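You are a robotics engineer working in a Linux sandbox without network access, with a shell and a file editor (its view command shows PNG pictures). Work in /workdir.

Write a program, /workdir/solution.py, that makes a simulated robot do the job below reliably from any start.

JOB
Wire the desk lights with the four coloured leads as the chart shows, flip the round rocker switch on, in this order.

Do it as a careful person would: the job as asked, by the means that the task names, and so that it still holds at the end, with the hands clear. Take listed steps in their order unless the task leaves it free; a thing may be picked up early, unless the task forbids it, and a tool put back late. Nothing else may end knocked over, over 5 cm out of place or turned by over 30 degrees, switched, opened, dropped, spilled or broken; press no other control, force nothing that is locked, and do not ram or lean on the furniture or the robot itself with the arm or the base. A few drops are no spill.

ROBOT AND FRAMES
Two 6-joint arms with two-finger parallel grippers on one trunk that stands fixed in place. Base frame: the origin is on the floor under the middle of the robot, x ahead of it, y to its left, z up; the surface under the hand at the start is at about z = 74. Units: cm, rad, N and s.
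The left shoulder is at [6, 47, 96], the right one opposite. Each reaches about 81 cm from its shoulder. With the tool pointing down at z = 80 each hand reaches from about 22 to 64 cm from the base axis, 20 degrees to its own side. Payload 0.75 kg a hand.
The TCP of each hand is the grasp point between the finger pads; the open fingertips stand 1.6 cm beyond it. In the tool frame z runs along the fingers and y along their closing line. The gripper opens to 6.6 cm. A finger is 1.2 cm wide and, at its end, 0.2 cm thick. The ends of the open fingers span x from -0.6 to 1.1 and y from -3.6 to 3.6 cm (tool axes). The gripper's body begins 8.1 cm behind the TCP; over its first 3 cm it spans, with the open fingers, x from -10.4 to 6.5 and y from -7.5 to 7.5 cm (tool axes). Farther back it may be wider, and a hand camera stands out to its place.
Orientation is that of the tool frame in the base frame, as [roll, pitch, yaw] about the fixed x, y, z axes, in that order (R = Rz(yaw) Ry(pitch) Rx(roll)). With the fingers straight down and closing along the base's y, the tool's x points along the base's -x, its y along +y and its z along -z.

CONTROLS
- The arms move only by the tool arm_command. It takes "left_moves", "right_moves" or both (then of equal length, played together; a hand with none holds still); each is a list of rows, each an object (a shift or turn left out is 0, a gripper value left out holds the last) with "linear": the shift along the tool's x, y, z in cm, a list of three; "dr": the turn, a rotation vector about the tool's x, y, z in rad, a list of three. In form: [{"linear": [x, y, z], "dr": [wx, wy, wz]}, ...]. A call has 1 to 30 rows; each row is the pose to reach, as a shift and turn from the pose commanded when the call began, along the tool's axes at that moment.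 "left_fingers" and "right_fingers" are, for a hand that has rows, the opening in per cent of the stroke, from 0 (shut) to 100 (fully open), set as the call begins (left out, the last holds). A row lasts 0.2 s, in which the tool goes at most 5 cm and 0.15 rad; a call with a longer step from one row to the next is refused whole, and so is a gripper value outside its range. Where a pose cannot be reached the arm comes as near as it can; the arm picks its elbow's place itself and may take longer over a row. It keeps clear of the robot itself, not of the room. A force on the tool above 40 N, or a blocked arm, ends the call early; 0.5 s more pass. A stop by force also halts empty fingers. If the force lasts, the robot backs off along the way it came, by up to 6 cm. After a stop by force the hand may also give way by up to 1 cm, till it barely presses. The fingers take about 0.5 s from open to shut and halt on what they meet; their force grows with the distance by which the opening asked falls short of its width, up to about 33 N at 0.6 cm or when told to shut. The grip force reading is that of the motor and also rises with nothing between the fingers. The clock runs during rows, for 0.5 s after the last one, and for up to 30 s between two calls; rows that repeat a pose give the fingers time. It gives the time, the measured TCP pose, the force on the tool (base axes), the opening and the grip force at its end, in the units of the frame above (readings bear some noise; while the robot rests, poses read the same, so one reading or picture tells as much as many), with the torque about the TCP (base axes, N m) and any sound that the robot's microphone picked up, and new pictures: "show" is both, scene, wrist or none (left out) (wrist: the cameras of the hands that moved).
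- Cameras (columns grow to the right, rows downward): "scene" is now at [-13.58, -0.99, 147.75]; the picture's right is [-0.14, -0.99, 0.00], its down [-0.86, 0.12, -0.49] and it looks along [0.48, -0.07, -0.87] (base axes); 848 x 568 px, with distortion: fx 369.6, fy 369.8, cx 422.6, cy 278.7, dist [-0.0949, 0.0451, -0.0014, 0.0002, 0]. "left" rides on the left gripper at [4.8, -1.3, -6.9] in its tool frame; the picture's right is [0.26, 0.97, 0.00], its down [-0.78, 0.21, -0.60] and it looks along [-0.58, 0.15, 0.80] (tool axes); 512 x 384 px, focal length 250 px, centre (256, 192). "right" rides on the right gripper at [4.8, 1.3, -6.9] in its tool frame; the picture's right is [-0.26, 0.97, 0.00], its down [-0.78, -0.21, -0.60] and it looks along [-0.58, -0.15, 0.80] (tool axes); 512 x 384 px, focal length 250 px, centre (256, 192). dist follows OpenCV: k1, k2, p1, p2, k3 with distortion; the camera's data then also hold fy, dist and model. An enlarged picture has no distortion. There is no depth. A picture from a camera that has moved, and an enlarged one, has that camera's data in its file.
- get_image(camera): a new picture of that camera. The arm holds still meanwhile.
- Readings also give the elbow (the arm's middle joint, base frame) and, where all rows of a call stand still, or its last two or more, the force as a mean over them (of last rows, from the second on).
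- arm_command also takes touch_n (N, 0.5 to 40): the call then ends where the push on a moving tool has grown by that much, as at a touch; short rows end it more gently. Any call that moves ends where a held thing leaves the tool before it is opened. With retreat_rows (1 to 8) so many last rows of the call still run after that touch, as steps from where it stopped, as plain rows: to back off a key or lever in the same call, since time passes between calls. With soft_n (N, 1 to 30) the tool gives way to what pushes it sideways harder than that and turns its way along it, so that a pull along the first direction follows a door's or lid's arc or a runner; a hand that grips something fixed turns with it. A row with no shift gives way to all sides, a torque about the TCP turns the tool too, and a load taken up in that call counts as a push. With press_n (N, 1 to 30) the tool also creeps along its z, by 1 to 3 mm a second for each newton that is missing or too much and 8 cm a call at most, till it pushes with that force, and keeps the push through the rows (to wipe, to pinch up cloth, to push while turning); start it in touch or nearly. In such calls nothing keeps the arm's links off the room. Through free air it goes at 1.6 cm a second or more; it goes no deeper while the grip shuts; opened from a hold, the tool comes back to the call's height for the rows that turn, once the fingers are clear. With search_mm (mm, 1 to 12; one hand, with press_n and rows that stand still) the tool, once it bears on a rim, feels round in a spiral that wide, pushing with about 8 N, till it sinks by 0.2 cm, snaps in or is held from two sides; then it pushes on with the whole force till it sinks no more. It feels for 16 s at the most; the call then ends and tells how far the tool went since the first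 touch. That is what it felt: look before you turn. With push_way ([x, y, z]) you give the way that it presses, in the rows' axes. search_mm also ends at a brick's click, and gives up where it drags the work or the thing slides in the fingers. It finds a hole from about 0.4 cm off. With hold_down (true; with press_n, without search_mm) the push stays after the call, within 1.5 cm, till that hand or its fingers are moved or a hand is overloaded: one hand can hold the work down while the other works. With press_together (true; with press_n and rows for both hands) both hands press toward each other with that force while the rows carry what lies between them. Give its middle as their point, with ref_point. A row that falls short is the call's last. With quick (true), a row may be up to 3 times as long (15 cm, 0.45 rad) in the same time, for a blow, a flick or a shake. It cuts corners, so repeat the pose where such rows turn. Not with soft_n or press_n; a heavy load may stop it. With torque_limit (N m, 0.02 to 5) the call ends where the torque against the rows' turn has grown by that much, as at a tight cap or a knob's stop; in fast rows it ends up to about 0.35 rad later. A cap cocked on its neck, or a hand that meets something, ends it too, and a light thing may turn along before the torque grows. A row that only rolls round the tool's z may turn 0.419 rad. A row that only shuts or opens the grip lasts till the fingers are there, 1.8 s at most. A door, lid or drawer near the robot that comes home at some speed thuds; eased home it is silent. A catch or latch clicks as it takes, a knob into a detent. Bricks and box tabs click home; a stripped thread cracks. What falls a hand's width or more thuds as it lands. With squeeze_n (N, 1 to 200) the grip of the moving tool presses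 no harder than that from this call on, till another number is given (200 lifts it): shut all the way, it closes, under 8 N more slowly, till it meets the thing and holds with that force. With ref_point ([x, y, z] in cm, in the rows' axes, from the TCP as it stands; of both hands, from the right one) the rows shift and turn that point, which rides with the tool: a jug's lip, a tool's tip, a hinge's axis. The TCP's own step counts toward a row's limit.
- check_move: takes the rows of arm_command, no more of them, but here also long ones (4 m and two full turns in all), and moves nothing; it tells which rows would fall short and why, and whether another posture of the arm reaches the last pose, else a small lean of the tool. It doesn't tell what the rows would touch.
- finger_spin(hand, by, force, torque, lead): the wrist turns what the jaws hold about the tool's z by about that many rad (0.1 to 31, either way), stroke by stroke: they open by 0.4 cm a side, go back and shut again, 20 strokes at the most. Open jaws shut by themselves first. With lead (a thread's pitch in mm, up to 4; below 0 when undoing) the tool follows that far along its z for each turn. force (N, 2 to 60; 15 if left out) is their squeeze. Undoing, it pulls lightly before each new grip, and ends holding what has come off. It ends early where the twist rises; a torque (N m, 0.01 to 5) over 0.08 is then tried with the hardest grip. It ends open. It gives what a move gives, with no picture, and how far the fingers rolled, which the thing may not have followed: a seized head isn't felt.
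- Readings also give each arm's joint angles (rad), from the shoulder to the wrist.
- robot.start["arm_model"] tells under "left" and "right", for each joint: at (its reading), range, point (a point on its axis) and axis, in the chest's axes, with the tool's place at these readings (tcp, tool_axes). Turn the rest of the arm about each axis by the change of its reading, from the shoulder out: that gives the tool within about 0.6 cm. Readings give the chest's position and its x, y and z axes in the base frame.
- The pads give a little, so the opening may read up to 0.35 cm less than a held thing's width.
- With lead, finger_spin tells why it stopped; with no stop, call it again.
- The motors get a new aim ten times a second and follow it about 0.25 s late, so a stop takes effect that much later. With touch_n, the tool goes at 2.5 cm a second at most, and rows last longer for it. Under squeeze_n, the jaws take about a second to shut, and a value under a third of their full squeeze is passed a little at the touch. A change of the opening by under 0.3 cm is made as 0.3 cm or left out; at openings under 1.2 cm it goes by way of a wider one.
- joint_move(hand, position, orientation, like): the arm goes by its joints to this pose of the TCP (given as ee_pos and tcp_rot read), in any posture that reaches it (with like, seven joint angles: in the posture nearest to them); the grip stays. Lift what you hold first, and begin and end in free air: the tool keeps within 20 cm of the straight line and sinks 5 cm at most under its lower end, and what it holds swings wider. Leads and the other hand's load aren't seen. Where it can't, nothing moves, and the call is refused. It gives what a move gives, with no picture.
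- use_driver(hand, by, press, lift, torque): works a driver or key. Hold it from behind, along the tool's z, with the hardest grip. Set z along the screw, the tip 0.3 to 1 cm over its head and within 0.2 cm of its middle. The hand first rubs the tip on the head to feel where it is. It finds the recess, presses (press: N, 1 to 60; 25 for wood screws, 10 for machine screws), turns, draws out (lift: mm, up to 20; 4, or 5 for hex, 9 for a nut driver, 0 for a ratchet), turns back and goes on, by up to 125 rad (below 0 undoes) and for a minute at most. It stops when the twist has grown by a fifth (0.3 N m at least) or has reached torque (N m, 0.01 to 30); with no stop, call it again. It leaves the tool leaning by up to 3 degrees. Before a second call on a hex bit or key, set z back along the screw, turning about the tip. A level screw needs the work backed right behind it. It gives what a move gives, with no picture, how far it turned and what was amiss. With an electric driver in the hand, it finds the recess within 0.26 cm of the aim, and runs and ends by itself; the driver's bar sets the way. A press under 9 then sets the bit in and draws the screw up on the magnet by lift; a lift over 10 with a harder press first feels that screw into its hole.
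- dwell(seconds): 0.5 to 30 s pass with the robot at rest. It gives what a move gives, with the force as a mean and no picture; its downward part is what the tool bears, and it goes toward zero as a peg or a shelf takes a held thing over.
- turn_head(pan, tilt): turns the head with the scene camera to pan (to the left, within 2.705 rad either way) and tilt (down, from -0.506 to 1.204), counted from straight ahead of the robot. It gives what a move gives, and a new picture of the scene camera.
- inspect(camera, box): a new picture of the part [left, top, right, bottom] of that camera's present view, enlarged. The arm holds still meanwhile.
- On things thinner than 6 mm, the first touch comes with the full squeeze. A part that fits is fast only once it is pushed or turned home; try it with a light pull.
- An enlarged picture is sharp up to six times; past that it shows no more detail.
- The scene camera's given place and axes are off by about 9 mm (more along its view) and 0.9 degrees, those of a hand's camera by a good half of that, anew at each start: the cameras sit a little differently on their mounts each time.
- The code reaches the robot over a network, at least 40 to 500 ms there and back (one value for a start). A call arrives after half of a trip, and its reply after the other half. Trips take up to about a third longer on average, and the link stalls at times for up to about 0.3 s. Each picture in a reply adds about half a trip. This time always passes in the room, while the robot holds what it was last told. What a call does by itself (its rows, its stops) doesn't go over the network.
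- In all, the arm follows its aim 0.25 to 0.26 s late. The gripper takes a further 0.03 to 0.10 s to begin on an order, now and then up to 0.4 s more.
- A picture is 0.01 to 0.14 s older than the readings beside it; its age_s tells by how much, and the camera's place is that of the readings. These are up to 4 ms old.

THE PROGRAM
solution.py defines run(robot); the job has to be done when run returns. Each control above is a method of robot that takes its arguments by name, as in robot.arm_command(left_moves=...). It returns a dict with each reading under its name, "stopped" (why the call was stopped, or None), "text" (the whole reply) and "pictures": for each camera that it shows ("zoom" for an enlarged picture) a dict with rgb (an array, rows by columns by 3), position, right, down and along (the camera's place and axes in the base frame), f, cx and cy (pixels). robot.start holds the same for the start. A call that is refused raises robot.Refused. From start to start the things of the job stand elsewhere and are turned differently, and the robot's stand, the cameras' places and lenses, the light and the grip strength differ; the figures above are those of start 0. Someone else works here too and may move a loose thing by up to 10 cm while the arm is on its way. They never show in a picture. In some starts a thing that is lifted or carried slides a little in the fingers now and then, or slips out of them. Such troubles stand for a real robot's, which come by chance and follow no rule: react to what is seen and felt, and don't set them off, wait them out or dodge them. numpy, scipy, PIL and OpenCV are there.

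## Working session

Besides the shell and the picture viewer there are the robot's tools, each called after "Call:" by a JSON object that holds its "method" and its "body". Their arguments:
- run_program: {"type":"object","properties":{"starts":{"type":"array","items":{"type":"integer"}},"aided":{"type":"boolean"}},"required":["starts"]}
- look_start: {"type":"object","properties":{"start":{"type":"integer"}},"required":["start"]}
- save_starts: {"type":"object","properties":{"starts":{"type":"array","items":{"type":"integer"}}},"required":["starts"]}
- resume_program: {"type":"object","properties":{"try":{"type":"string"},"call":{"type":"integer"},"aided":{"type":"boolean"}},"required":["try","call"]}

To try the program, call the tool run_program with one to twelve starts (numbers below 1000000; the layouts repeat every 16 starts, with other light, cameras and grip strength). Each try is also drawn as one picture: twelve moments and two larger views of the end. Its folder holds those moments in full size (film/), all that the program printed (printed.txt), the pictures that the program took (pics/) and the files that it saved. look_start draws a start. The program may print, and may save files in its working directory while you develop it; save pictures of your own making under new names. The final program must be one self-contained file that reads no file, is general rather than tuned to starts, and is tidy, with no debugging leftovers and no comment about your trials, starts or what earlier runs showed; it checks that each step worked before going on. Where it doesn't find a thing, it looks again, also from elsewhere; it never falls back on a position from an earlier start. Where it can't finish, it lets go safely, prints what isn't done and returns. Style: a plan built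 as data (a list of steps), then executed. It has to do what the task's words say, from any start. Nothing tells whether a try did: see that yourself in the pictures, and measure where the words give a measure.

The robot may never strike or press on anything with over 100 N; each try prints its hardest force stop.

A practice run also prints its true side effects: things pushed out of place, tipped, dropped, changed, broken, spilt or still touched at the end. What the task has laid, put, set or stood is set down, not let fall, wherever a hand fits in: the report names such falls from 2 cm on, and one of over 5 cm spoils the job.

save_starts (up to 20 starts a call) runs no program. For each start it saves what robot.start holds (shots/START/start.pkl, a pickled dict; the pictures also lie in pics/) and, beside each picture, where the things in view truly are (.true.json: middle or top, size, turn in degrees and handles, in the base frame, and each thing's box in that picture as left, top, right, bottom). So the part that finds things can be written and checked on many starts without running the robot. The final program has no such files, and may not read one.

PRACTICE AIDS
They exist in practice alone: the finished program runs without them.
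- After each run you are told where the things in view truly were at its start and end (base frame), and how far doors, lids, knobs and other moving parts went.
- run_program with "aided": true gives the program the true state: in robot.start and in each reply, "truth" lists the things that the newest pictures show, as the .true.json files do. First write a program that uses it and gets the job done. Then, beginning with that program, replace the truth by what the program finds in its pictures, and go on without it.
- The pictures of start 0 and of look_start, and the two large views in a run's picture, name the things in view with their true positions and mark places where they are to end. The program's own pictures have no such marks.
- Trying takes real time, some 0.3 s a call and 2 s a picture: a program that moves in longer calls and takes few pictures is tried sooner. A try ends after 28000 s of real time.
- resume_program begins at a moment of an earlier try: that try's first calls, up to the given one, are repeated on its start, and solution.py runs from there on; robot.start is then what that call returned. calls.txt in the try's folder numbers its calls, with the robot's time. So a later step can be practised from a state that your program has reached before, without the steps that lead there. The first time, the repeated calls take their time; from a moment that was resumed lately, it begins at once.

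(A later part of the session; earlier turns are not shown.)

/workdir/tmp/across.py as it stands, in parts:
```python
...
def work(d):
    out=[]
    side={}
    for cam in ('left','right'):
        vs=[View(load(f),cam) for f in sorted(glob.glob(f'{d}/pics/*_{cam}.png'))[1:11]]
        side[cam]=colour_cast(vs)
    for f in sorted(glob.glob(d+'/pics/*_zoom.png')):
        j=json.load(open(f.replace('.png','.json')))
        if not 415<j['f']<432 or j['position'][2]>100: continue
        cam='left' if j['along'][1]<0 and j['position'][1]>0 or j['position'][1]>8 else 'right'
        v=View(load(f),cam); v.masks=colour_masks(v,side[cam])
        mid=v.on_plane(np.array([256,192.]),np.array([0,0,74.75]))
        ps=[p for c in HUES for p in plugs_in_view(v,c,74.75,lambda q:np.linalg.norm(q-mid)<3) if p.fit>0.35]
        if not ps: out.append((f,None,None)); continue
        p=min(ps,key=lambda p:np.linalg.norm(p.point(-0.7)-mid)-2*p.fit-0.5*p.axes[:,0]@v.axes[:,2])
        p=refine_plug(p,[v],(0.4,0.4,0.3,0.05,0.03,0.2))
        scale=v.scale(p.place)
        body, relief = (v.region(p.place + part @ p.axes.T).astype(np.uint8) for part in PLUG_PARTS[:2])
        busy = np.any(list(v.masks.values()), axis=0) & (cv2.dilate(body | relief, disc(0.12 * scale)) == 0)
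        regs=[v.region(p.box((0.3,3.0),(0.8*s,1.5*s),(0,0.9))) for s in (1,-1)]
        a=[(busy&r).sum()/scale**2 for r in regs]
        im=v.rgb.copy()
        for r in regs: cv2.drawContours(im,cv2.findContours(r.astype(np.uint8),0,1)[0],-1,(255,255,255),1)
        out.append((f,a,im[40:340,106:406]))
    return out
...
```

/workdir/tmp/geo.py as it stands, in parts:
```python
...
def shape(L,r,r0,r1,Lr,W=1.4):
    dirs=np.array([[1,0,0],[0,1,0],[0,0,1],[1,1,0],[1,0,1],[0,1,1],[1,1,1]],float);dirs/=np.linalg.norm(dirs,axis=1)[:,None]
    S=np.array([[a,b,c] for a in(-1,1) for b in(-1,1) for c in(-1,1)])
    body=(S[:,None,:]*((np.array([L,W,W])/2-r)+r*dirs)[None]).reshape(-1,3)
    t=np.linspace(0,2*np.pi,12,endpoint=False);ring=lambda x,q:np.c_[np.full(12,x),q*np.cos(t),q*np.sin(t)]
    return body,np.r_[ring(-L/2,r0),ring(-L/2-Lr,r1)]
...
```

Call:
{"method": "run_program", "body": {"starts": [128,129,130,131,133,135,136,137,138,140,142,143], "aided": false}}

```text
start 128: the program ran to its end; ended at 622 s after 338 calls; force stops 0; side effects: none; picture: runs/039_start128/film.png
truly, at the start (base frame, cm): blue lead middle [29.4, -4.5, 74.3]; blue plug middle [41.8, -1.4, 74.7], turned -92.0 degrees; blue plug middle [41.8, -7.9, 74.7], turned -91.0 degrees; red lead middle [30.3, 8.9, 74.3]; red plug middle [41.3, 15.6, 74.7], turned -73.0 degrees; red plug middle [43.1, 9.4, 74.7], turned -73.0 degrees; green lead middle [27.5, -23.7, 74.3]; green plug middle [40.2, -24.6, 74.7], turned -108.0 degrees; green plug middle [38.2, -30.7, 74.7], turned -108.0 degrees; yellow lead middle [29.9, 36.5, 74.3]; yellow plug middle [41.9, 32.4, 74.7], turned -123.0 degrees; yellow plug middle [38.4, 27.0, 74.7], turned -123.0 degrees;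 round rocker switch middle [51.8, 1.6, 79.0], turned to -10.0 degrees (shut -10.0, open 10.0); wiring chart middle [65.2, -1.3, 87.3], turned -91.0 degrees; try square middle [67.6, 43.6, 74.7], turned -85.0 degrees
truly, at the end (base frame, cm): blue lead middle [33.9, 31.2, 74.8]; blue plug middle [46.4, 37.0, 76.4], turned -90.0 degrees; blue plug middle [46.5, 23.8, 76.4], turned -91.0 degrees; red lead middle [39.1, -18.6, 75.1]; red plug middle [46.4, -32.0, 76.4], turned -91.0 degrees; red plug middle [46.5, -1.7, 76.4], turned -89.0 degrees; green lead middle [35.2, -0.9, 75.0]; green plug middle [46.5, 14.2, 76.5], turned -90.0 degrees; green plug middle [46.5, -15.5, 76.4], turned -91.0 degrees; yellow lead middle [34.0, 12.5, 74.9]; yellow plug middle [46.4, 19.0, 76.4], turned -90.0 degrees; yellow plug middle [46.5, 4.7, 76.4], turned -90.0 degrees; round rocker switch middle [51.8, 1.4, 79.0], turned to 10.0 degrees (shut -10.0, open 10.0); hinge tub middle [59.5, 60.0, 77.4], turned -90.0 degrees; try square middle [67.6, 43.6, 74.7], turned -85.0 degrees
truly, parts that move: round rocker switch turns from -10 (shut) to 10 (open) degrees: -10 at the start, -10 to 10 on the way, 10 at the end
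The lights are wired and switched on.

start 129: the program ran to its end; ended at 745 s after 395 calls; force stops 0; side effects: none; picture: runs/039_start129/film.png
truly, at the start (base frame, cm): blue lead middle [34.2, -19.9, 74.3]; blue plug middle [44.0, -12.3, 74.8], turned -64.0 degrees; blue plug middle [46.9, -17.1, 74.7], turned -65.0 degrees; red lead middle [34.4, -7.3, 74.3]; red plug middle [44.4, 0.9, 74.7], turned -67.0 degrees; red plug middle [46.8, -4.9, 74.7], turned -68.0 degrees; green lead middle [30.8, -38.7, 74.3]; green plug middle [40.8, -30.8, 74.7], turned -66.0 degrees; green plug middle [43.4, -36.7, 74.7], turned -66.0 degrees; yellow lead middle [30.6, 21.2, 74.3]; yellow plug middle [43.2, 23.2, 74.7], turned -96.0 degrees; yellow plug middle [42.6, 16.8, 74.7], turned -96.0 degrees; round rocker switch middle [56.8, -8.5, 79.0], turned to -10.0 degrees (shut -10.0, open 10.0); wiring chart middle [70.1, -3.5, 87.3], turned -90.0 degrees
truly, at the end (base frame, cm): blue lead middle [38.9, 20.4, 75.3]; blue plug middle [51.5, 13.8, 76.5], turned 90.0 degrees; blue plug middle [51.4, 27.0, 76.4], turned 91.0 degrees; red lead middle [40.3, -28.6, 75.6]; red plug middle [51.5, -11.8, 76.4], turned -88.0 degrees; red plug middle [51.4, -42.0, 76.5], turned -91.0 degrees; green lead middle [40.1, -10.0, 75.2]; green plug middle [51.5, 4.2, 76.5], turned -90.0 degrees; green plug middle [51.4, -25.5, 76.4], turned -91.0 degrees; yellow lead middle [41.8, -0.7, 77.4]; yellow plug middle [51.5, -5.3, 76.4], turned 89.0 degrees; yellow plug middle [51.5, 9.0, 76.4], turned -89.0 degrees; round rocker switch middle [56.8, -8.6, 79.0], turned to 10.0 degrees (shut -10.0, open 10.0); baluster middle [17.5, 73.7, 79.2], turned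 -90.0 degrees; baluster middle [17.5, 77.7, 79.2], turned -90.0 degrees; hinge tub middle [64.5, 50.0, 77.4], turned -90.0 degrees
truly, parts that move: round rocker switch turns from -10 (shut) to 10 (open) degrees: -10 at the start, -10 to 10 on the way, 10 at the end
Trying to wire the green lead: the green plug sits askew in the fingers
The lights are wired and switched on.

start 130: the program ran to its end; ended at 679 s after 358 calls; force stops 1, the hardest at 56 N; side effects: none; picture: runs/039_start130/film.png
truly, at the start (base frame, cm): blue lead middle [31.7, -11.9, 74.3]; blue plug middle [44.3, -9.7, 74.7], turned -95.0 degrees; blue plug middle [43.8, -16.1, 74.7], turned -95.0 degrees; red lead middle [29.3, 8.0, 74.3]; red plug middle [42.1, 7.9, 74.7], turned -105.0 degrees; red plug middle [40.4, 1.7, 74.7], turned -105.0 degrees; green lead middle [28.6, -36.9, 74.3]; green plug middle [39.8, -30.7, 74.7], turned -76.0 degrees; green plug middle [41.3, -36.9, 74.7], turned -76.0 degrees; yellow lead middle [32.2, 34.3, 74.3]; yellow plug middle [44.4, 30.8, 74.7], turned -120.0 degrees; yellow plug middle [41.2, 25.3, 74.7], turned -120.0 degrees; round rocker switch middle [56.8, -3.5, 79.0], turned to -10.0 degrees (shut -10.0, open 10.0); wiring chart middle [70.1, 1.5, 87.3], turned -90.0 degrees
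truly, at the end (base frame, cm): blue lead middle [39.0, 26.3, 75.2]; blue plug middle [51.5, 18.8, 76.4], turned 90.0 degrees; blue plug middle [51.4, 32.0, 76.4], turned 90.0 degrees; red lead middle [40.9, -24.0, 75.4]; red plug middle [51.5, -37.0, 76.4], turned 90.0 degrees; red plug middle [51.5, -6.7, 76.4], turned -90.0 degrees; green lead middle [39.8, -4.8, 75.4]; green plug middle [51.5, 9.2, 76.4], turned -89.0 degrees; green plug middle [51.4, -20.4, 76.4], turned -92.0 degrees; yellow lead middle [39.0, 7.8, 74.9]; yellow plug middle [51.5, 14.0, 76.4], turned -90.0 degrees; yellow plug middle [51.4, -0.3, 76.3], turned -90.0 degrees; round rocker switch middle [56.8, -3.6, 79.0], turned to 10.0 degrees (shut -10.0, open 10.0); baluster middle [17.5, 78.7, 79.2], turned -90.0 degrees; hinge tub middle [64.5, 55.0, 77.4], turned -90.0 degrees
truly, parts that move: round rocker switch turns from -10 (shut) to 10 (open) degrees: -10 at the start, -10 to 10 on the way, 10 at the end
The push ended early: stopped in row 2 (right hand): the force on the tool passed its limit at 56 N (the readings are from after the stop); the commanded pose is now the measured one
Trying to flip the rocker switch on: the lamps did not light up
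The lights are wired and switched on.

start 131: the program ran to its end; ended at 632 s after 329 calls; force stops 0; side effects: none; picture: runs/039_start131/film.png
truly, at the start (base frame, cm): blue lead middle [28.5, -5.5, 74.3]; blue plug middle [41.3, -4.6, 74.7], turned -101.0 degrees; blue plug middle [40.1, -10.9, 74.7], turned -101.0 degrees; red lead middle [29.8, 6.5, 74.3]; red plug middle [38.9, 15.5, 74.7], turned -60.0 degrees; red plug middle [42.1, 9.9, 74.7], turned -59.0 degrees; green lead middle [26.5, -24.8, 74.3]; green plug middle [38.3, -19.8, 74.7], turned -82.0 degrees; green plug middle [39.2, -26.1, 74.7], turned -82.0 degrees; yellow lead middle [25.9, 31.1, 74.3]; yellow plug middle [38.7, 31.1, 74.7], turned -104.0 degrees; yellow plug middle [37.1, 24.9, 74.7], turned -104.0 degrees; round rocker switch middle [51.8, 1.6, 79.0], turned to -10.0 degrees (shut -10.0, open 10.0); wiring chart middle [65.1, 6.5, 87.3], turned -90.0 degrees
truly, at the end (base frame, cm): blue lead middle [34.2, 32.3, 76.5]; blue plug middle [46.5, 23.8, 76.4], turned -90.0 degrees; blue plug middle [46.4, 37.0, 76.3], turned 91.0 degrees; red lead middle [35.3, -17.2, 75.2]; red plug middle [46.5, -32.0, 76.4], turned 89.0 degrees; red plug middle [46.5, -1.7, 76.4], turned 91.0 degrees; green lead middle [36.1, 1.8, 75.6]; green plug middle [46.4, -15.5, 76.4], turned -90.0 degrees; green plug middle [46.5, 14.2, 76.4], turned 90.0 degrees; yellow lead middle [33.9, 12.4, 74.8]; yellow plug middle [46.4, 19.0, 76.4], turned -90.0 degrees; yellow plug middle [46.4, 4.7, 76.4], turned -90.0 degrees; round rocker switch middle [51.8, 1.4, 79.0], turned to 10.0 degrees (shut -10.0, open 10.0); hinge tub middle [59.5, 60.0, 77.4], turned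 -90.0 degrees; try square middle [67.6, 43.6, 74.7], turned -85.0 degrees
truly, parts that move: round rocker switch turns from -10 (shut) to 10 (open) degrees: -10 at the start, -10 to 10 on the way, 10 at the end
The lights are wired and switched on.

start 133: the program ran to its end; ended at 780 s after 372 calls; force stops 0; side effects: none; picture: runs/039_start133/film.png
truly, at the start (base frame, cm): blue lead middle [32.6, -24.8, 74.3]; blue plug middle [40.8, -14.9, 74.7], turned -54.0 degrees; blue plug middle [44.5, -20.1, 74.7], turned -54.0 degrees; red lead middle [33.8, 8.5, 74.3]; red plug middle [46.7, 13.2, 74.7], turned -102.0 degrees; red plug middle [45.4, 6.9, 74.7], turned -102.0 degrees; green lead middle [26.1, -33.5, 74.2]; green plug middle [38.9, -33.6, 74.7], turned -106.0 degrees; green plug middle [37.3, -39.8, 74.7], turned -105.0 degrees; yellow lead middle [29.3, 22.5, 74.3]; yellow plug middle [42.0, 21.0, 74.7], turned -111.0 degrees; yellow plug middle [39.7, 15.0, 74.7], turned -111.0 degrees; round rocker switch middle [56.8, -8.5, 79.0], turned to -10.0 degrees (shut -10.0, open 10.0); wiring chart middle [70.5, -1.8, 87.3], turned -88.0 degrees
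truly, at the end (base frame, cm): blue lead middle [39.2, 22.0, 75.2]; blue plug middle [51.5, 13.8, 76.3], turned 89.0 degrees; blue plug middle [51.4, 27.0, 76.4], turned 91.0 degrees; red lead middle [40.4, -27.9, 75.6]; red plug middle [51.4, -11.8, 76.4], turned 91.0 degrees; red plug middle [51.5, -42.0, 76.4], turned -90.0 degrees; green lead middle [40.1, -9.9, 75.4]; green plug middle [51.5, -25.5, 76.4], turned -90.0 degrees; green plug middle [51.5, 4.1, 76.4], turned -133.0 degrees; yellow lead middle [39.0, 2.2, 74.9]; yellow plug middle [51.5, 9.0, 76.4], turned -90.0 degrees; yellow plug middle [51.5, -5.3, 76.4], turned -91.0 degrees; round rocker switch middle [56.8, -8.6, 79.0], turned to 10.0 degrees (shut -10.0, open 10.0); baluster middle [17.5, 73.7, 79.2], turned -90.0 degrees; baluster middle [17.5, 77.7, 79.2], turned -90.0 degrees; hinge tub middle [64.5, 50.0, 77.4], turned -90.0 degrees
truly, parts that move: round rocker switch turns from -10 (shut) to 10 (open) degrees: -10 at the start, -10 to 10 on the way, 10 at the end
The lights are wired and switched on.

start 135: the program ran to its end; ended at 654 s after 348 calls; force stops 0; side effects: none; picture: runs/039_start135/film.png
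truly, at the start (base frame, cm): blue lead middle [28.7, -6.6, 74.3]; blue plug middle [41.1, -3.3, 74.7], turned -88.0 degrees; blue plug middle [41.3, -9.6, 74.7], turned -94.0 degrees; red lead middle [31.6, -2.1, 74.4]; red plug middle [39.7, 7.2, 74.7], turned -58.0 degrees; red plug middle [44.6, 1.9, 74.7], turned -60.0 degrees; green lead middle [30.7, -18.1, 74.3]; green plug middle [43.5, -18.4, 74.7], turned -104.0 degrees; green plug middle [41.8, -24.6, 74.7], turned -105.0 degrees; yellow lead middle [36.5, 16.2, 74.3]; yellow plug middle [49.0, 19.1, 74.7], turned -91.0 degrees; yellow plug middle [48.8, 12.7, 74.7], turned -91.0 degrees; round rocker switch middle [56.8, -3.5, 79.0], turned to -10.0 degrees (shut -10.0, open 10.0); wiring chart middle [69.7, 2.2, 87.3], turned -90.0 degrees
truly, at the end (base frame, cm): blue lead middle [38.9, 24.6, 75.0]; blue plug middle [51.4, 32.0, 76.4], turned -90.0 degrees; blue plug middle [51.4, 18.8, 76.5], turned -89.0 degrees; red lead middle [40.9, -24.1, 75.5]; red plug middle [51.5, -37.0, 76.4], turned 89.0 degrees; red plug middle [51.5, -6.7, 76.3], turned -89.0 degrees; green lead middle [40.7, -3.5, 75.7]; green plug middle [51.4, -20.5, 76.4], turned -91.0 degrees; green plug middle [51.5, 9.2, 76.5], turned 90.0 degrees; yellow lead middle [39.1, 5.0, 76.4]; yellow plug middle [51.5, -0.3, 76.4], turned 89.0 degrees; yellow plug middle [51.5, 14.0, 76.4], turned -90.0 degrees; round rocker switch middle [56.8, -3.6, 79.0], turned to 10.0 degrees (shut -10.0, open 10.0); hinge tub middle [64.5, 55.0, 77.4], turned -90.0 degrees
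truly, parts that move: round rocker switch turns from -10 (shut) to 10 (open) degrees: -10 at the start, -10 to 10 on the way, 10 at the end
The lights are wired and switched on.

start 136: the program ran to its end; ended at 689 s after 329 calls; force stops 0; side effects: none; picture: runs/039_start136/film.png
truly, at the start (base frame, cm): blue lead middle [29.2, -3.3, 74.5]; blue plug middle [42.6, -3.5, 74.7], turned -101.0 degrees; blue plug middle [40.0, -9.1, 74.7], turned -108.0 degrees; red lead middle [30.4, 7.3, 74.3]; red plug middle [42.4, 12.2, 74.7], turned -85.0 degrees; red plug middle [42.8, 5.8, 74.7], turned -85.0 degrees; green lead middle [29.8, -16.6, 74.3]; green plug middle [42.5, -17.4, 74.7], turned -108.0 degrees; green plug middle [40.6, -23.4, 74.7], turned -108.0 degrees; yellow lead middle [31.1, 21.4, 74.4]; yellow plug middle [43.6, 23.9, 74.7], turned -91.0 degrees; yellow plug middle [43.5, 17.8, 74.7], turned -94.0 degrees; round rocker switch middle [51.8, 1.5, 79.0], turned to -10.0 degrees (shut -10.0, open 10.0); wiring chart middle [65.1, 6.5, 87.3], turned -90.0 degrees
truly, at the end (base frame, cm): blue lead middle [34.1, 32.2, 76.9]; blue plug middle [46.4, 23.8, 76.5], turned -90.0 degrees; blue plug middle [46.4, 37.0, 76.5], turned 90.0 degrees; red lead middle [37.0, -18.1, 77.1]; red plug middle [46.4, -32.0, 76.4], turned -91.0 degrees; red plug middle [46.5, -1.7, 76.4], turned -89.0 degrees; green lead middle [35.1, -0.9, 74.8]; green plug middle [46.4, 14.2, 76.3], turned -90.0 degrees; green plug middle [46.5, -15.5, 76.4], turned -91.0 degrees; yellow lead middle [34.1, 9.9, 76.5]; yellow plug middle [46.4, 4.7, 76.4], turned 91.0 degrees; yellow plug middle [46.5, 19.0, 76.4], turned -90.0 degrees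; round rocker switch middle [51.8, 1.4, 79.0], turned to 10.0 degrees (shut -10.0, open 10.0); hinge tub middle [59.5, 60.0, 77.4], turned -90.0 degrees; try square middle [67.6, 43.6, 74.7], turned -85.0 degrees
truly, parts that move: round rocker switch turns from -10 (shut) to 10 (open) degrees: -10 at the start, -10 to 10 on the way, 10 at the end
The lights are wired and switched on.

start 137: the program ran to its end; ended at 679 s after 342 calls; force stops 0; side effects: none; picture: runs/039_start137/film.png
truly, at the start (base frame, cm): blue lead middle [33.5, -8.5, 74.3]; blue plug middle [46.3, -7.8, 74.7], turned -101.0 degrees; blue plug middle [45.0, -14.1, 74.7], turned -101.0 degrees; red lead middle [36.3, 7.3, 74.3]; red plug middle [49.0, 9.0, 74.7], turned -97.0 degrees; red plug middle [48.2, 2.7, 74.7], turned -97.0 degrees; green lead middle [36.1, -24.8, 74.3]; green plug middle [48.8, -23.3, 74.7], turned -98.0 degrees; green plug middle [47.9, -29.7, 74.7], turned -98.0 degrees; yellow lead middle [30.3, 32.1, 74.3]; yellow plug middle [43.0, 34.0, 74.7], turned -96.0 degrees; yellow plug middle [42.3, 27.6, 74.7], turned -96.0 degrees; round rocker switch middle [56.8, 1.6, 79.0], turned to -10.0 degrees (shut -10.0, open 10.0); wiring chart middle [70.1, 6.5, 87.3], turned -90.0 degrees
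truly, at the end (base frame, cm): blue lead middle [38.9, 31.1, 75.1]; blue plug middle [51.4, 23.8, 76.4], turned 90.0 degrees; blue plug middle [51.5, 37.0, 76.4], turned 90.0 degrees; red lead middle [40.2, -16.6, 74.9]; red plug middle [51.5, -1.7, 76.4], turned -89.0 degrees; red plug middle [51.4, -32.0, 76.4], turned -90.0 degrees; green lead middle [40.2, -0.2, 74.8]; green plug middle [51.5, 14.2, 76.4], turned -89.0 degrees; green plug middle [51.5, -15.4, 76.4], turned -92.0 degrees; yellow lead middle [38.8, 12.3, 74.9]; yellow plug middle [51.4, 19.0, 76.3], turned -89.0 degrees; yellow plug middle [51.5, 4.7, 76.3], turned -90.0 degrees; round rocker switch middle [56.8, 1.4, 79.0], turned to 10.0 degrees (shut -10.0, open 10.0); hinge tub middle [64.5, 60.0, 77.4], turned -90.0 degrees
truly, parts that move: round rocker switch turns from -10 (shut) to 10 (open) degrees: -10 at the start, -10 to 10 on the way, 10 at the end
The lights are wired and switched on.

start 138: the program ran to its end; ended at 824 s after 446 calls; force stops 0; side effects: none; picture: runs/039_start138/film.png
truly, at the start (base frame, cm): blue lead middle [27.5, -4.1, 74.3]; blue plug middle [37.9, 3.3, 74.7], turned -69.0 degrees; blue plug middle [40.2, -2.7, 74.7], turned -69.0 degrees; red lead middle [30.8, 4.0, 74.6]; red plug middle [40.1, 14.0, 74.7], turned -56.0 degrees; red plug middle [43.7, 8.6, 74.7], turned -56.0 degrees; green lead middle [29.0, -32.1, 74.3]; green plug middle [39.1, -24.3, 74.7], turned -67.0 degrees; green plug middle [41.6, -30.2, 74.7], turned -67.0 degrees; yellow lead middle [26.1, 21.9, 74.3]; yellow plug middle [37.3, 28.0, 74.7], turned -75.0 degrees; yellow plug middle [38.9, 21.9, 74.7], turned -75.0 degrees;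 round rocker switch middle [51.8, 1.5, 79.0], turned to -10.0 degrees (shut -10.0, open 10.0); wiring chart middle [65.2, 3.0, 87.3], turned -89.0 degrees
truly, at the end (base frame, cm): blue lead middle [34.0, 31.9, 74.7]; blue plug middle [46.4, 37.0, 76.4], turned -90.0 degrees; blue plug middle [46.4, 23.8, 76.4], turned -90.0 degrees; red lead middle [39.2, -16.7, 75.4]; red plug middle [46.4, -32.0, 76.4], turned 62.0 degrees; red plug middle [46.5, -1.8, 76.4], turned -89.0 degrees; green lead middle [35.6, 1.2, 75.9]; green plug middle [46.5, -15.5, 76.5], turned -90.0 degrees; green plug middle [46.4, 14.2, 76.4], turned 90.0 degrees; yellow lead middle [34.0, 12.7, 74.8]; yellow plug middle [46.4, 19.0, 76.4], turned -90.0 degrees; yellow plug middle [46.5, 4.7, 76.5], turned -90.0 degrees; round rocker switch middle [51.8, 1.4, 79.0], turned to 10.0 degrees (shut -10.0, open 10.0); hinge tub middle [59.5, 60.0, 77.4], turned -90.0 degrees; try square middle [67.6, 43.6, 74.7], turned -85.0 degrees
truly, parts that move: round rocker switch turns from -10 (shut) to 10 (open) degrees: -10 at the start, -10 to 10 on the way, 10 at the end
Trying to wire the red lead: the fingers did not close on the red plug alone
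Trying to wire the red lead: the fingers did not close on the red plug alone
Trying to wire the red lead: the fingers did not close on the red plug alone
Trying to wire the red lead: the fingers did not close on the red plug alone
The lights are wired and switched on.

start 140: the program ran to its end; ended at 949 s after 433 calls; force stops 1, the hardest at 40 N; side effects: none; picture: runs/039_start140/film.png
truly, at the start (base frame, cm): blue lead middle [31.3, -19.4, 74.3]; blue plug middle [39.3, -9.4, 74.7], turned -52.0 degrees; blue plug middle [43.1, -14.5, 74.7], turned -53.0 degrees; red lead middle [26.6, 20.4, 74.4]; red plug middle [38.0, 15.8, 74.7], turned -126.0 degrees; red plug middle [35.9, 11.5, 74.7], turned -123.0 degrees; green lead middle [31.3, -16.0, 74.4]; green plug middle [43.3, -20.0, 74.8], turned -121.0 degrees; green plug middle [40.2, -25.5, 74.7], turned -130.0 degrees; yellow lead middle [26.7, 19.6, 74.4]; yellow plug middle [35.5, 28.7, 74.7], turned -58.0 degrees; yellow plug middle [38.9, 23.3, 74.7], turned -55.0 degrees; round rocker switch middle [51.8, 1.6, 79.0], turned to -10.0 degrees (shut -10.0, open 10.0); wiring chart middle [65.1, 6.5, 87.3], turned -90.0 degrees; try square middle [67.6, 43.6, 74.7], turned -85.0 degrees; hinge tub middle [59.5, 60.0, 77.4], turned -90.0 degrees
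truly, at the end (base frame, cm): blue lead middle [36.6, 24.3, 76.7]; blue plug middle [46.4, 23.8, 76.4], turned 90.0 degrees; blue plug middle [46.4, 37.0, 76.4], turned -89.0 degrees; red lead middle [35.6, -18.8, 75.1]; red plug middle [46.5, -32.0, 76.4], turned 89.0 degrees; red plug middle [46.5, -1.7, 76.4], turned -90.0 degrees; green lead middle [35.1, -1.1, 75.3]; green plug middle [46.5, 14.2, 76.5], turned -90.0 degrees; green plug middle [46.4, -15.5, 76.5], turned -90.0 degrees; yellow lead middle [34.1, 13.3, 75.6]; yellow plug middle [46.4, 19.0, 76.5], turned -90.0 degrees; yellow plug middle [46.5, 4.7, 76.3], turned -90.0 degrees; round rocker switch middle [51.8, 1.4, 79.0], turned to 10.0 degrees (shut -10.0, open 10.0); hinge tub middle [59.5, 60.0, 77.4], turned -90.0 degrees; try square middle [67.6, 43.6, 74.7], turned -85.0 degrees
truly, parts that move: round rocker switch turns from -10 (shut) to 10 (open) degrees: -10 at the start, -10 to 10 on the way, 10 at the end
Trying to wire the red lead: the red plug does not lie as it seemed
Trying to wire the red lead: the red plug does not lie as it seemed
The push ended early: stopped in row 3 (left hand): the force on the tool passed its limit at 40 N (the readings are from after the stop); the commanded pose is now the measured one
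Trying to wire the yellow lead: stopped in row 20 (left hand): the force on the tool changed by as much as was asked; the commanded pose now lies on the row's line, as far along as the tool got
The lights are wired and switched on.

start 142: the program ran to its end; ended at 709 s after 364 calls; force stops 0; side effects: none; picture: runs/039_start142/film.png
truly, at the start (base frame, cm): blue lead middle [33.8, -16.0, 74.3]; blue plug middle [43.5, -11.1, 74.7], turned -72.0 degrees; blue plug middle [46.6, -11.5, 74.7], turned -67.0 degrees; red lead middle [34.4, 1.8, 74.3]; red plug middle [46.0, 7.2, 74.7], turned -79.0 degrees; red plug middle [47.3, 1.1, 74.7], turned -83.0 degrees; green lead middle [32.4, -37.7, 74.3]; green plug middle [42.3, -29.7, 74.7], turned -65.0 degrees; green plug middle [45.0, -35.5, 74.7], turned -65.0 degrees; yellow lead middle [29.5, 27.7, 74.3]; yellow plug middle [42.0, 25.3, 74.7], turned -115.0 degrees; yellow plug middle [39.3, 19.5, 74.7], turned -115.0 degrees; round rocker switch middle [56.8, -8.5, 79.0], turned to -10.0 degrees (shut -10.0, open 10.0); wiring chart middle [70.1, -3.5, 87.3], turned -90.0 degrees
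truly, at the end (base frame, cm): blue lead middle [38.9, 21.0, 74.8]; blue plug middle [51.5, 27.0, 76.5], turned -90.0 degrees; blue plug middle [51.5, 13.8, 76.4], turned -91.0 degrees; red lead middle [40.8, -29.0, 75.4]; red plug middle [51.5, -42.0, 76.4], turned 89.0 degrees; red plug middle [51.5, -11.7, 76.4], turned -89.0 degrees; green lead middle [40.8, -8.5, 75.6]; green plug middle [51.4, -25.5, 76.4], turned -90.0 degrees; green plug middle [51.5, 4.2, 76.4], turned 91.0 degrees; yellow lead middle [39.3, -0.2, 76.4]; yellow plug middle [51.4, -5.3, 76.4], turned 90.0 degrees; yellow plug middle [51.5, 9.0, 76.4], turned -90.0 degrees; round rocker switch middle [56.8, -8.6, 79.0], turned to 10.0 degrees (shut -10.0, open 10.0); baluster middle [17.5, 73.7, 79.2], turned -90.0 degrees; hinge tub middle [64.5, 50.0, 77.4], turned -90.0 degrees; stair tread middle [27.0, 77.8, 75.3], turned 0.0 degrees
truly, parts that move: round rocker switch turns from -10 (shut) to 10 (open) degrees: -10 at the start, -10 to 10 on the way, 10 at the end
The lights are wired and switched on.

start 143: the program ran to its end; ended at 632 s after 331 calls; force stops 0; side effects: none; picture: runs/039_start143/film.png
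truly, at the start (base frame, cm): blue lead middle [35.2, 6.5, 74.3]; blue plug middle [47.9, 5.3, 74.7], turned -109.0 degrees; blue plug middle [45.8, -0.7, 74.7], turned -109.0 degrees; red lead middle [35.3, 16.3, 74.5]; red plug middle [48.1, 18.1, 74.8], turned -97.0 degrees; red plug middle [47.0, 11.8, 74.7], turned -97.0 degrees; green lead middle [25.6, -29.0, 74.2]; green plug middle [38.1, -26.6, 74.7], turned -94.0 degrees; green plug middle [37.7, -33.0, 74.7], turned -94.0 degrees; yellow lead middle [34.9, 23.0, 74.4]; yellow plug middle [44.8, 31.4, 74.7], turned -67.0 degrees; yellow plug middle [47.3, 25.5, 74.7], turned -67.0 degrees; round rocker switch middle [56.8, 1.5, 79.0], turned to -10.0 degrees (shut -10.0, open 10.0); wiring chart middle [69.7, 5.5, 87.3], turned -90.0 degrees
truly, at the end (base frame, cm): blue lead middle [42.4, 25.4, 75.4]; blue plug middle [51.4, 23.8, 76.4], turned -64.0 degrees; blue plug middle [51.4, 37.0, 76.4], turned -89.0 degrees; red lead middle [43.8, -16.4, 74.8]; red plug middle [51.5, -1.7, 76.4], turned -89.0 degrees; red plug middle [51.4, -32.0, 76.4], turned -90.0 degrees; green lead middle [40.1, -0.9, 75.1]; green plug middle [51.4, 14.2, 76.5], turned -90.0 degrees; green plug middle [51.5, -15.5, 76.4], turned -91.0 degrees; yellow lead middle [38.9, 12.5, 75.1]; yellow plug middle [51.4, 19.0, 76.3], turned -90.0 degrees; yellow plug middle [51.5, 4.7, 76.4], turned -90.0 degrees; round rocker switch middle [56.8, 1.4, 79.0], turned to 10.0 degrees (shut -10.0, open 10.0); hinge tub middle [64.5, 60.0, 77.4], turned -90.0 degrees
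truly, parts that move: round rocker switch turns from -10 (shut) to 10 (open) degrees: -10 at the start, -10 to 10 on the way, 10 at the end
The lights are wired and switched on.
```

```bash
cd /workdir && cmp solution.py tmp/final_candidate_v7.py && echo same; ls runs/039_start130 runs/039_start130/film; ls runs/039_start130/pics | tail -30; tail -32 runs/039_start130/calls.txt | cut -c1-200; grep -il "thud" runs/039_*/*.txt; sed -n '/def push/,/def seek\|^class /p' src/c_arm.py
```

```text
same
runs/039_start130:
calls.txt
film
film.png
pics
printed.txt
solution.py

runs/039_start130/film:
00_0s.png
01_21s.png
02_46s.png
03_66s.png
04_96s.png
05_140s.png
06_195s.png
07_270s.png
08_349s.png
09_421s.png
10_552s.png
11_679s.png
336_zoom.json
336_zoom.png
337_zoom.json
337_zoom.png
339_zoom.json
339_zoom.png
348_zoom.json
348_zoom.png
360_zoom.json
360_zoom.png
361_zoom.json
361_zoom.png
362_zoom.json
362_zoom.png
363_zoom.json
363_zoom.png
364_zoom.json
364_zoom.png
365_zoom.json
365_zoom.png
366_zoom.json
366_zoom.png
367_zoom.json
367_zoom.png
383_zoom.json
383_zoom.png
384_zoom.json
384_zoom.png
398_zoom.json
398_zoom.png
327 639.8 s inspect
328 639.9 s inspect
329 643.8 s arm_command
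330 644.6 s arm_command
331 645.4 s arm_command
332 646.2 s arm_command
333 647.0 s arm_command
334 647.9 s arm_command
335 649.3 s arm_command
336 650.7 s arm_command
337 652.1 s arm_command
338 653.0 s arm_command
339 654.8 s arm_command
340 655.5 s arm_command
341 658.9 s arm_command
342 659.8 s joint_move
343 659.9 s inspect
344 660.0 s inspect
345 663.9 s arm_command
346 664.7 s arm_command
347 665.5 s arm_command
348 666.3 s arm_command
349 667.1 s arm_command
350 668.0 s arm_command
351 669.3 s arm_command
352 670.8 s arm_command
353 671.8 s arm_command
354 673.5 s arm_command
355 674.3 s arm_command
356 677.7 s arm_command
357 678.5 s joint_move
358 678.6 s inspect
    def push(self, poses, tip, way, forces, sound):
        """Pushes along a way with one force after another, till a sound is heard; tells if it was.

        Between the forces it steers a point of the tool back onto its line."""
        def off_line():
            place, axes = self.tool()
            return poses[-1][:3] + axes_of(poses[-1]) @ tip - place - axes @ tip

        done, steer = False, np.zeros(3)
        try:
            for force in forces:
                self.move(*(shifted(pose, steer) for pose in poses), lead=self.yielding(force * way, tip))
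                if done := self.heard(sound):
                    break
                steer = np.clip(steer + 1.5 * np.cross(way, np.cross(off_line(), way)), -1.6, 1.6)
            self.aim = shifted(poses[-1], -off_line())
            self.move(self.aim, self.aim)
        except Trouble as trouble:
            print(f"The push ended early: {trouble}")
        return done or self.heard(sound)

    def anchor(self):
        """Sets the commanded pose anew, as the rows only ever shift it."""
        place, axes = self.commanded
        self.reply = self.robot.joint_move(
            hand=self.name, position=place.tolist(),
            orientation=Rotation.from_matrix(axes).as_euler("xyz").tolist(),
            like=self.reply[f"{self.name}_joint angles"])

    def park(self):
        """Goes up and out of the scene camera's view, with the fingers open."""
        rest = np.array([30, 43 * self.side, 98, 0, 0, 0], float)
        if np.linalg.norm(self.aim - rest) > 0.01:
            self.move(shifted(self.aim, max(0, 86 - self.aim[2]) * UP))
            self.trim[:] = 0
            self.move(rest, step=4.0, opening=STROKE)
            self.anchor()


def finger_hull(opening, side):
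    return (FINGER_HULL + LEFT * opening / 2) * [1, side, 1]


def plate_clearance(pose):
    return pose[0] + (BODY_HULL @ axes_of(pose)[0]).min() - PLATE_EDGE + 3 * max(0, pose[2] - 86)


def zoom_box(pixel, shape, zoom):
    size = np.array(shape[::-1]) / zoom
    corner = np.clip(pixel - size / 2, 0, np.array(shape[::-1]) - size)
    return [int(v) for v in np.r_[corner, corner + size].round()]


class Head:
```

View /workdir/runs/039_start130/film.png

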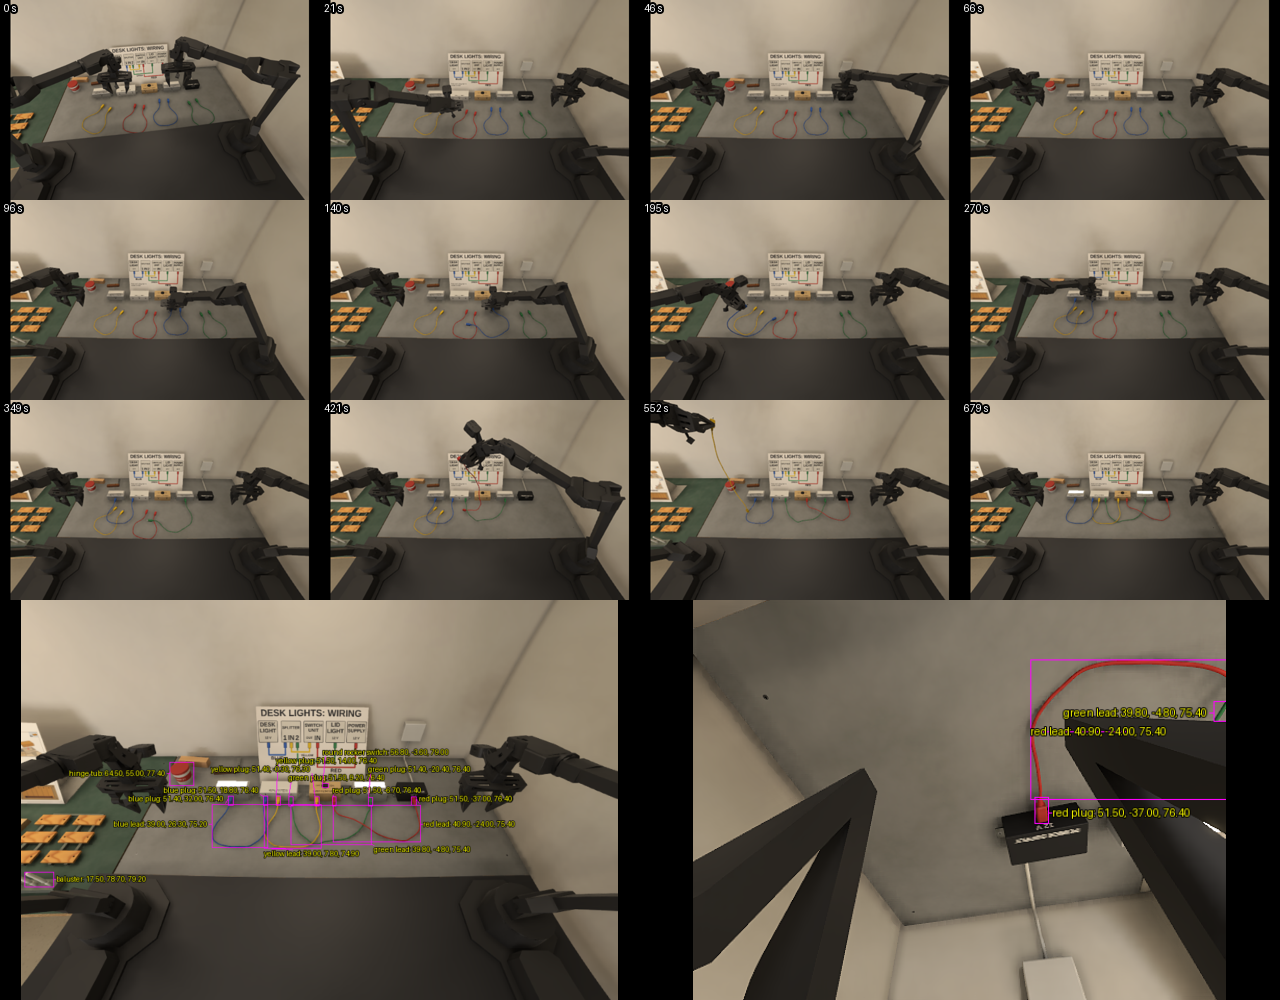

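```bash
cd /workdir && python3 - <<'EOF'
import glob,cv2,numpy as np,os
ims=[]
for d in sorted(glob.glob('runs/039_start*')):
    z=sorted(glob.glob(d+'/pics/*_zoom.png'),key=lambda p:int(os.path.basename(p).split('_')[0]))
    im=cv2.imread(z[-1]); h,w=im.shape[:2]
    im=im[int(h*.36):int(h*.9)]
    im=cv2.resize(im,(640,int(im.shape[0]*640/w)),interpolation=cv2.INTER_AREA)
    cv2.putText(im,d[-3:],(5,20),0,0.7,(0,0,0),2); ims.append(im)
H=min(i.shape[0] for i in ims)
cv2.imwrite('tmp/end039.png',np.vstack([np.hstack([i[:H] for i in ims[k:k+2]]) for k in range(0,12,2)]))
# close views at the final wiring check
rows=[]
for n in (133,138,143):
    z=sorted(glob.glob(f'runs/039_start{n}/pics/*_zoom.png'),key=lambda p:int(os.path.basename(p).split('_')[0]))
    print([os.path.basename(p) for p in z[-7:]])
    r=[]
    for p in z[-6:-3]:
        im=cv2.imread(p); h,w=im.shape[:2]; im=im[:int(h*.6)]
        r.append(cv2.resize(im,(600,int(im.shape[0]*600/w)),interpolation=cv2.INTER_AREA))
    H=min(i.shape[0] for i in r); rows.append(np.hstack([i[:H] for i in r]))
cv2.imwrite('tmp/odd039.png',np.vstack(rows))
EOF
```

```text
['398_zoom.png', '399_zoom.png', '400_zoom.png', '401_zoom.png', '402_zoom.png', '403_zoom.png', '416_zoom.png']
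['473_zoom.png', '474_zoom.png', '475_zoom.png', '476_zoom.png', '477_zoom.png', '478_zoom.png', '492_zoom.png']
['352_zoom.png', '353_zoom.png', '354_zoom.png', '355_zoom.png', '356_zoom.png', '357_zoom.png', '372_zoom.png']
```

View /workdir/tmp/end039.png

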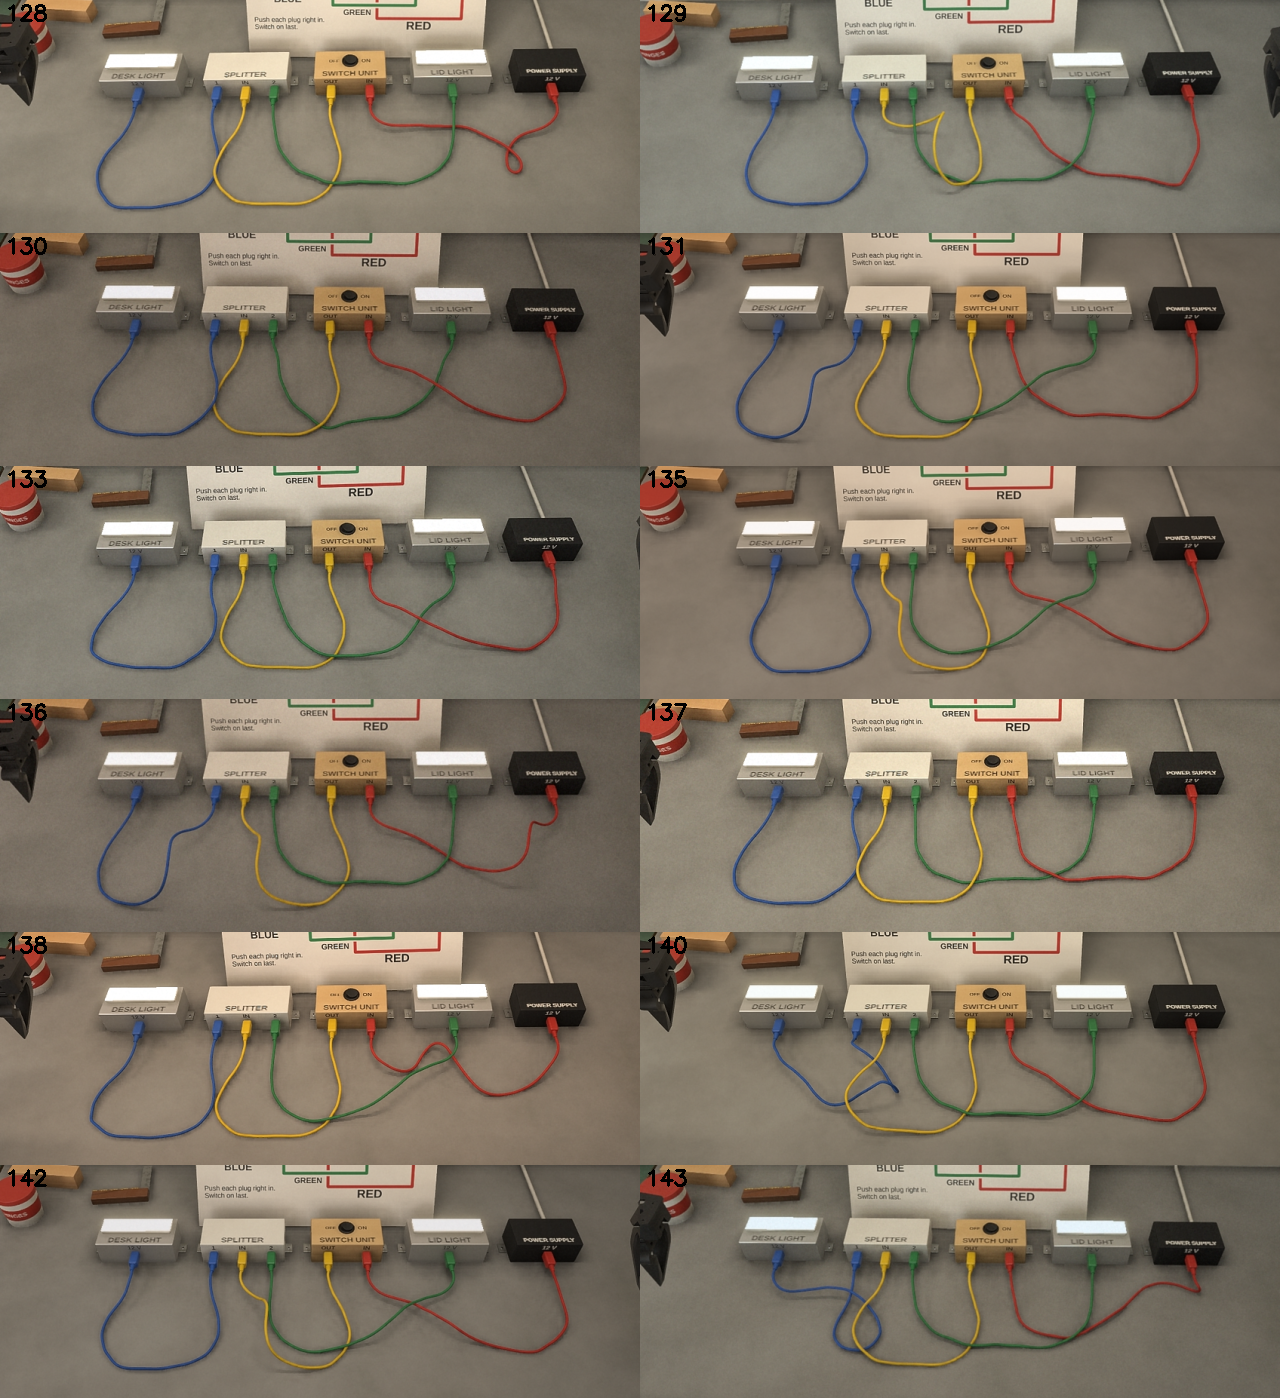

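View /workdir/tmp/odd039.png

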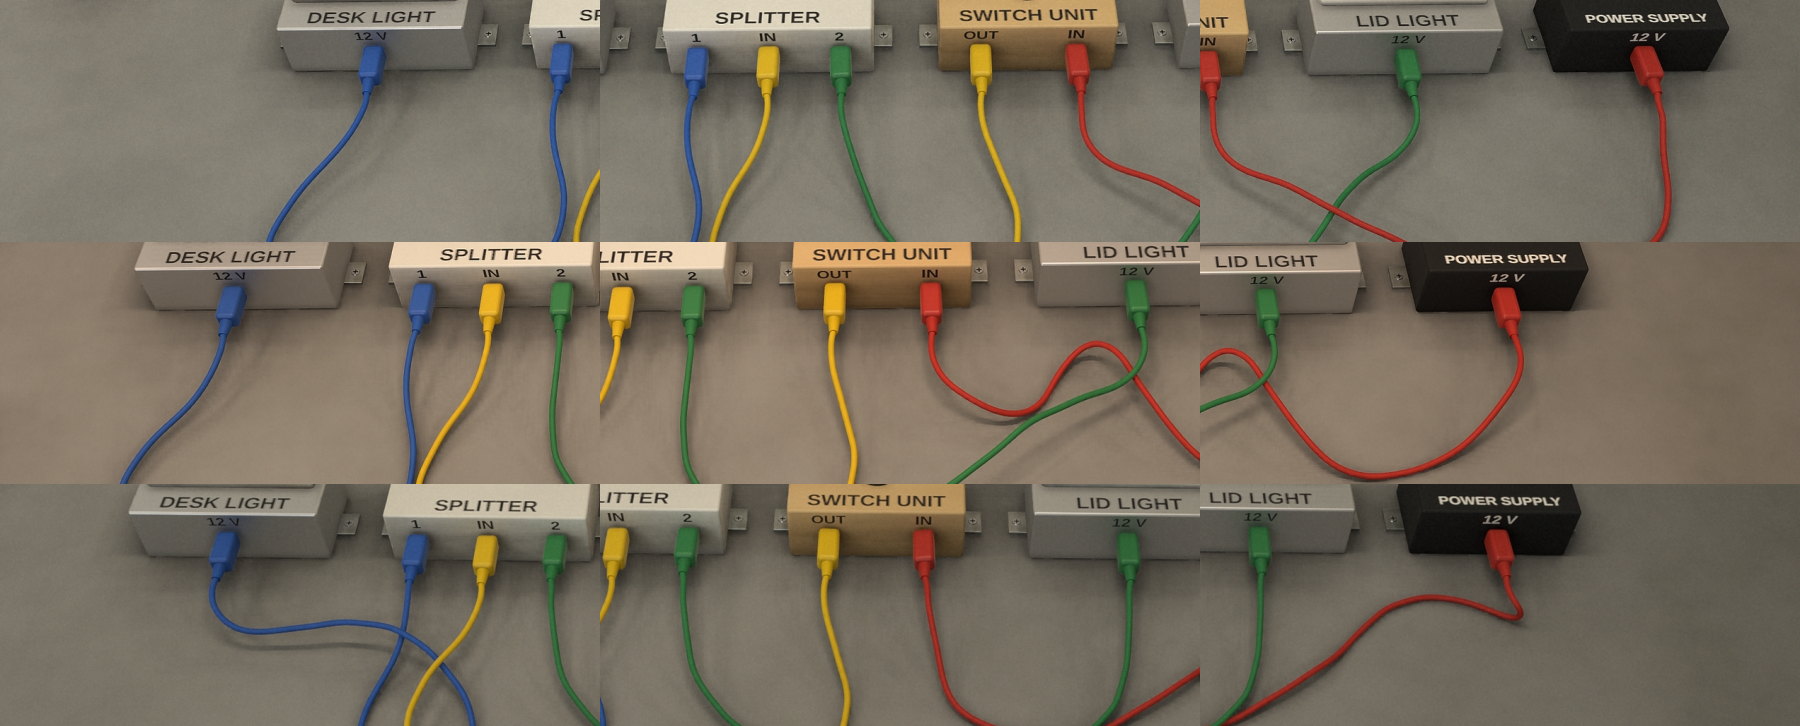

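```bash
cd /workdir && cat > solution.py <<'EOF'
import numpy as np
def run(robot):
    s = robot.start
    print({k: s[k] for k in ('right_ee_pos', 'right_tcp_rot', 'right_force', 'right_torque')})
    robot.get_image(camera='right')
    robot.inspect(camera='right', box=[120, 100, 360, 280])
    robot.inspect(camera='scene', box=[410, 245, 500, 305])
EOF
sed -n '/def yielding/,/def /p;/def creep/,/def /p' src/c_arm.py; cat src/g_panel.py | sed -n '/def find_rocker/,/^def lamps/p'
```

```text
    def creep(self, *poses):
        """Goes on in short steps, making up each time for half of what the joints were short."""
        for pose in poses:
            self.trim = np.clip(self.trim + 0.5 * wrap(self.joints_for(self.aim) - self.joints()), -0.04, 0.04)
            self.move(pose, step=0.8)

    def miss(self):
    def yielding(self, force, tip):
        """How far each joint gives when a point of the tool pushes with a force.

        Where the soft first joint can't do its share, the others make up for it by pushing a little aside."""
        def point(q):
def find_rocker(view, middle, inward):
    """The middle of the round rocker on a level plane and the way to its ON side, or None."""
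    step, left = 0.05, np.cross(UP, inward)
    grid = plane_grid(middle, left, inward, (16, 4), step)
    flat = view.flatten(view.grey, grid).astype(np.float32)
    reach = round(1.7 / step)
    radius = np.hypot(*np.mgrid[-reach:reach + 1, -reach:reach + 1]) * step
    pattern = np.clip((radius - ROCKER_RADIUS) / step, 0, 1).astype(np.float32)
    contrast = cv2.matchTemplate(flat, pattern, cv2.TM_CCOEFF_NORMED)
    _, score, _, (column, row) = cv2.minMaxLoc(contrast)
    if score < 0.75:
        return None
    centre = grid[row + reach, column + reach]
    label_lengths = {}
    for side in (1, -1):
        label = view.flatten(view.grey, plane_grid(centre + 2.75 * side * left, left, inward, (1.25, 0.5), step))
        ink = np.flatnonzero(label.min(0) < 0.65 * np.median(label))
        label_lengths[side] = np.ptp(ink) if len(ink) else math.inf
    return centre, min(label_lengths, key=label_lengths.get) * left       # "ON" is shorter than "OFF"


def lamps_lit(before, after, middle, inward):
```

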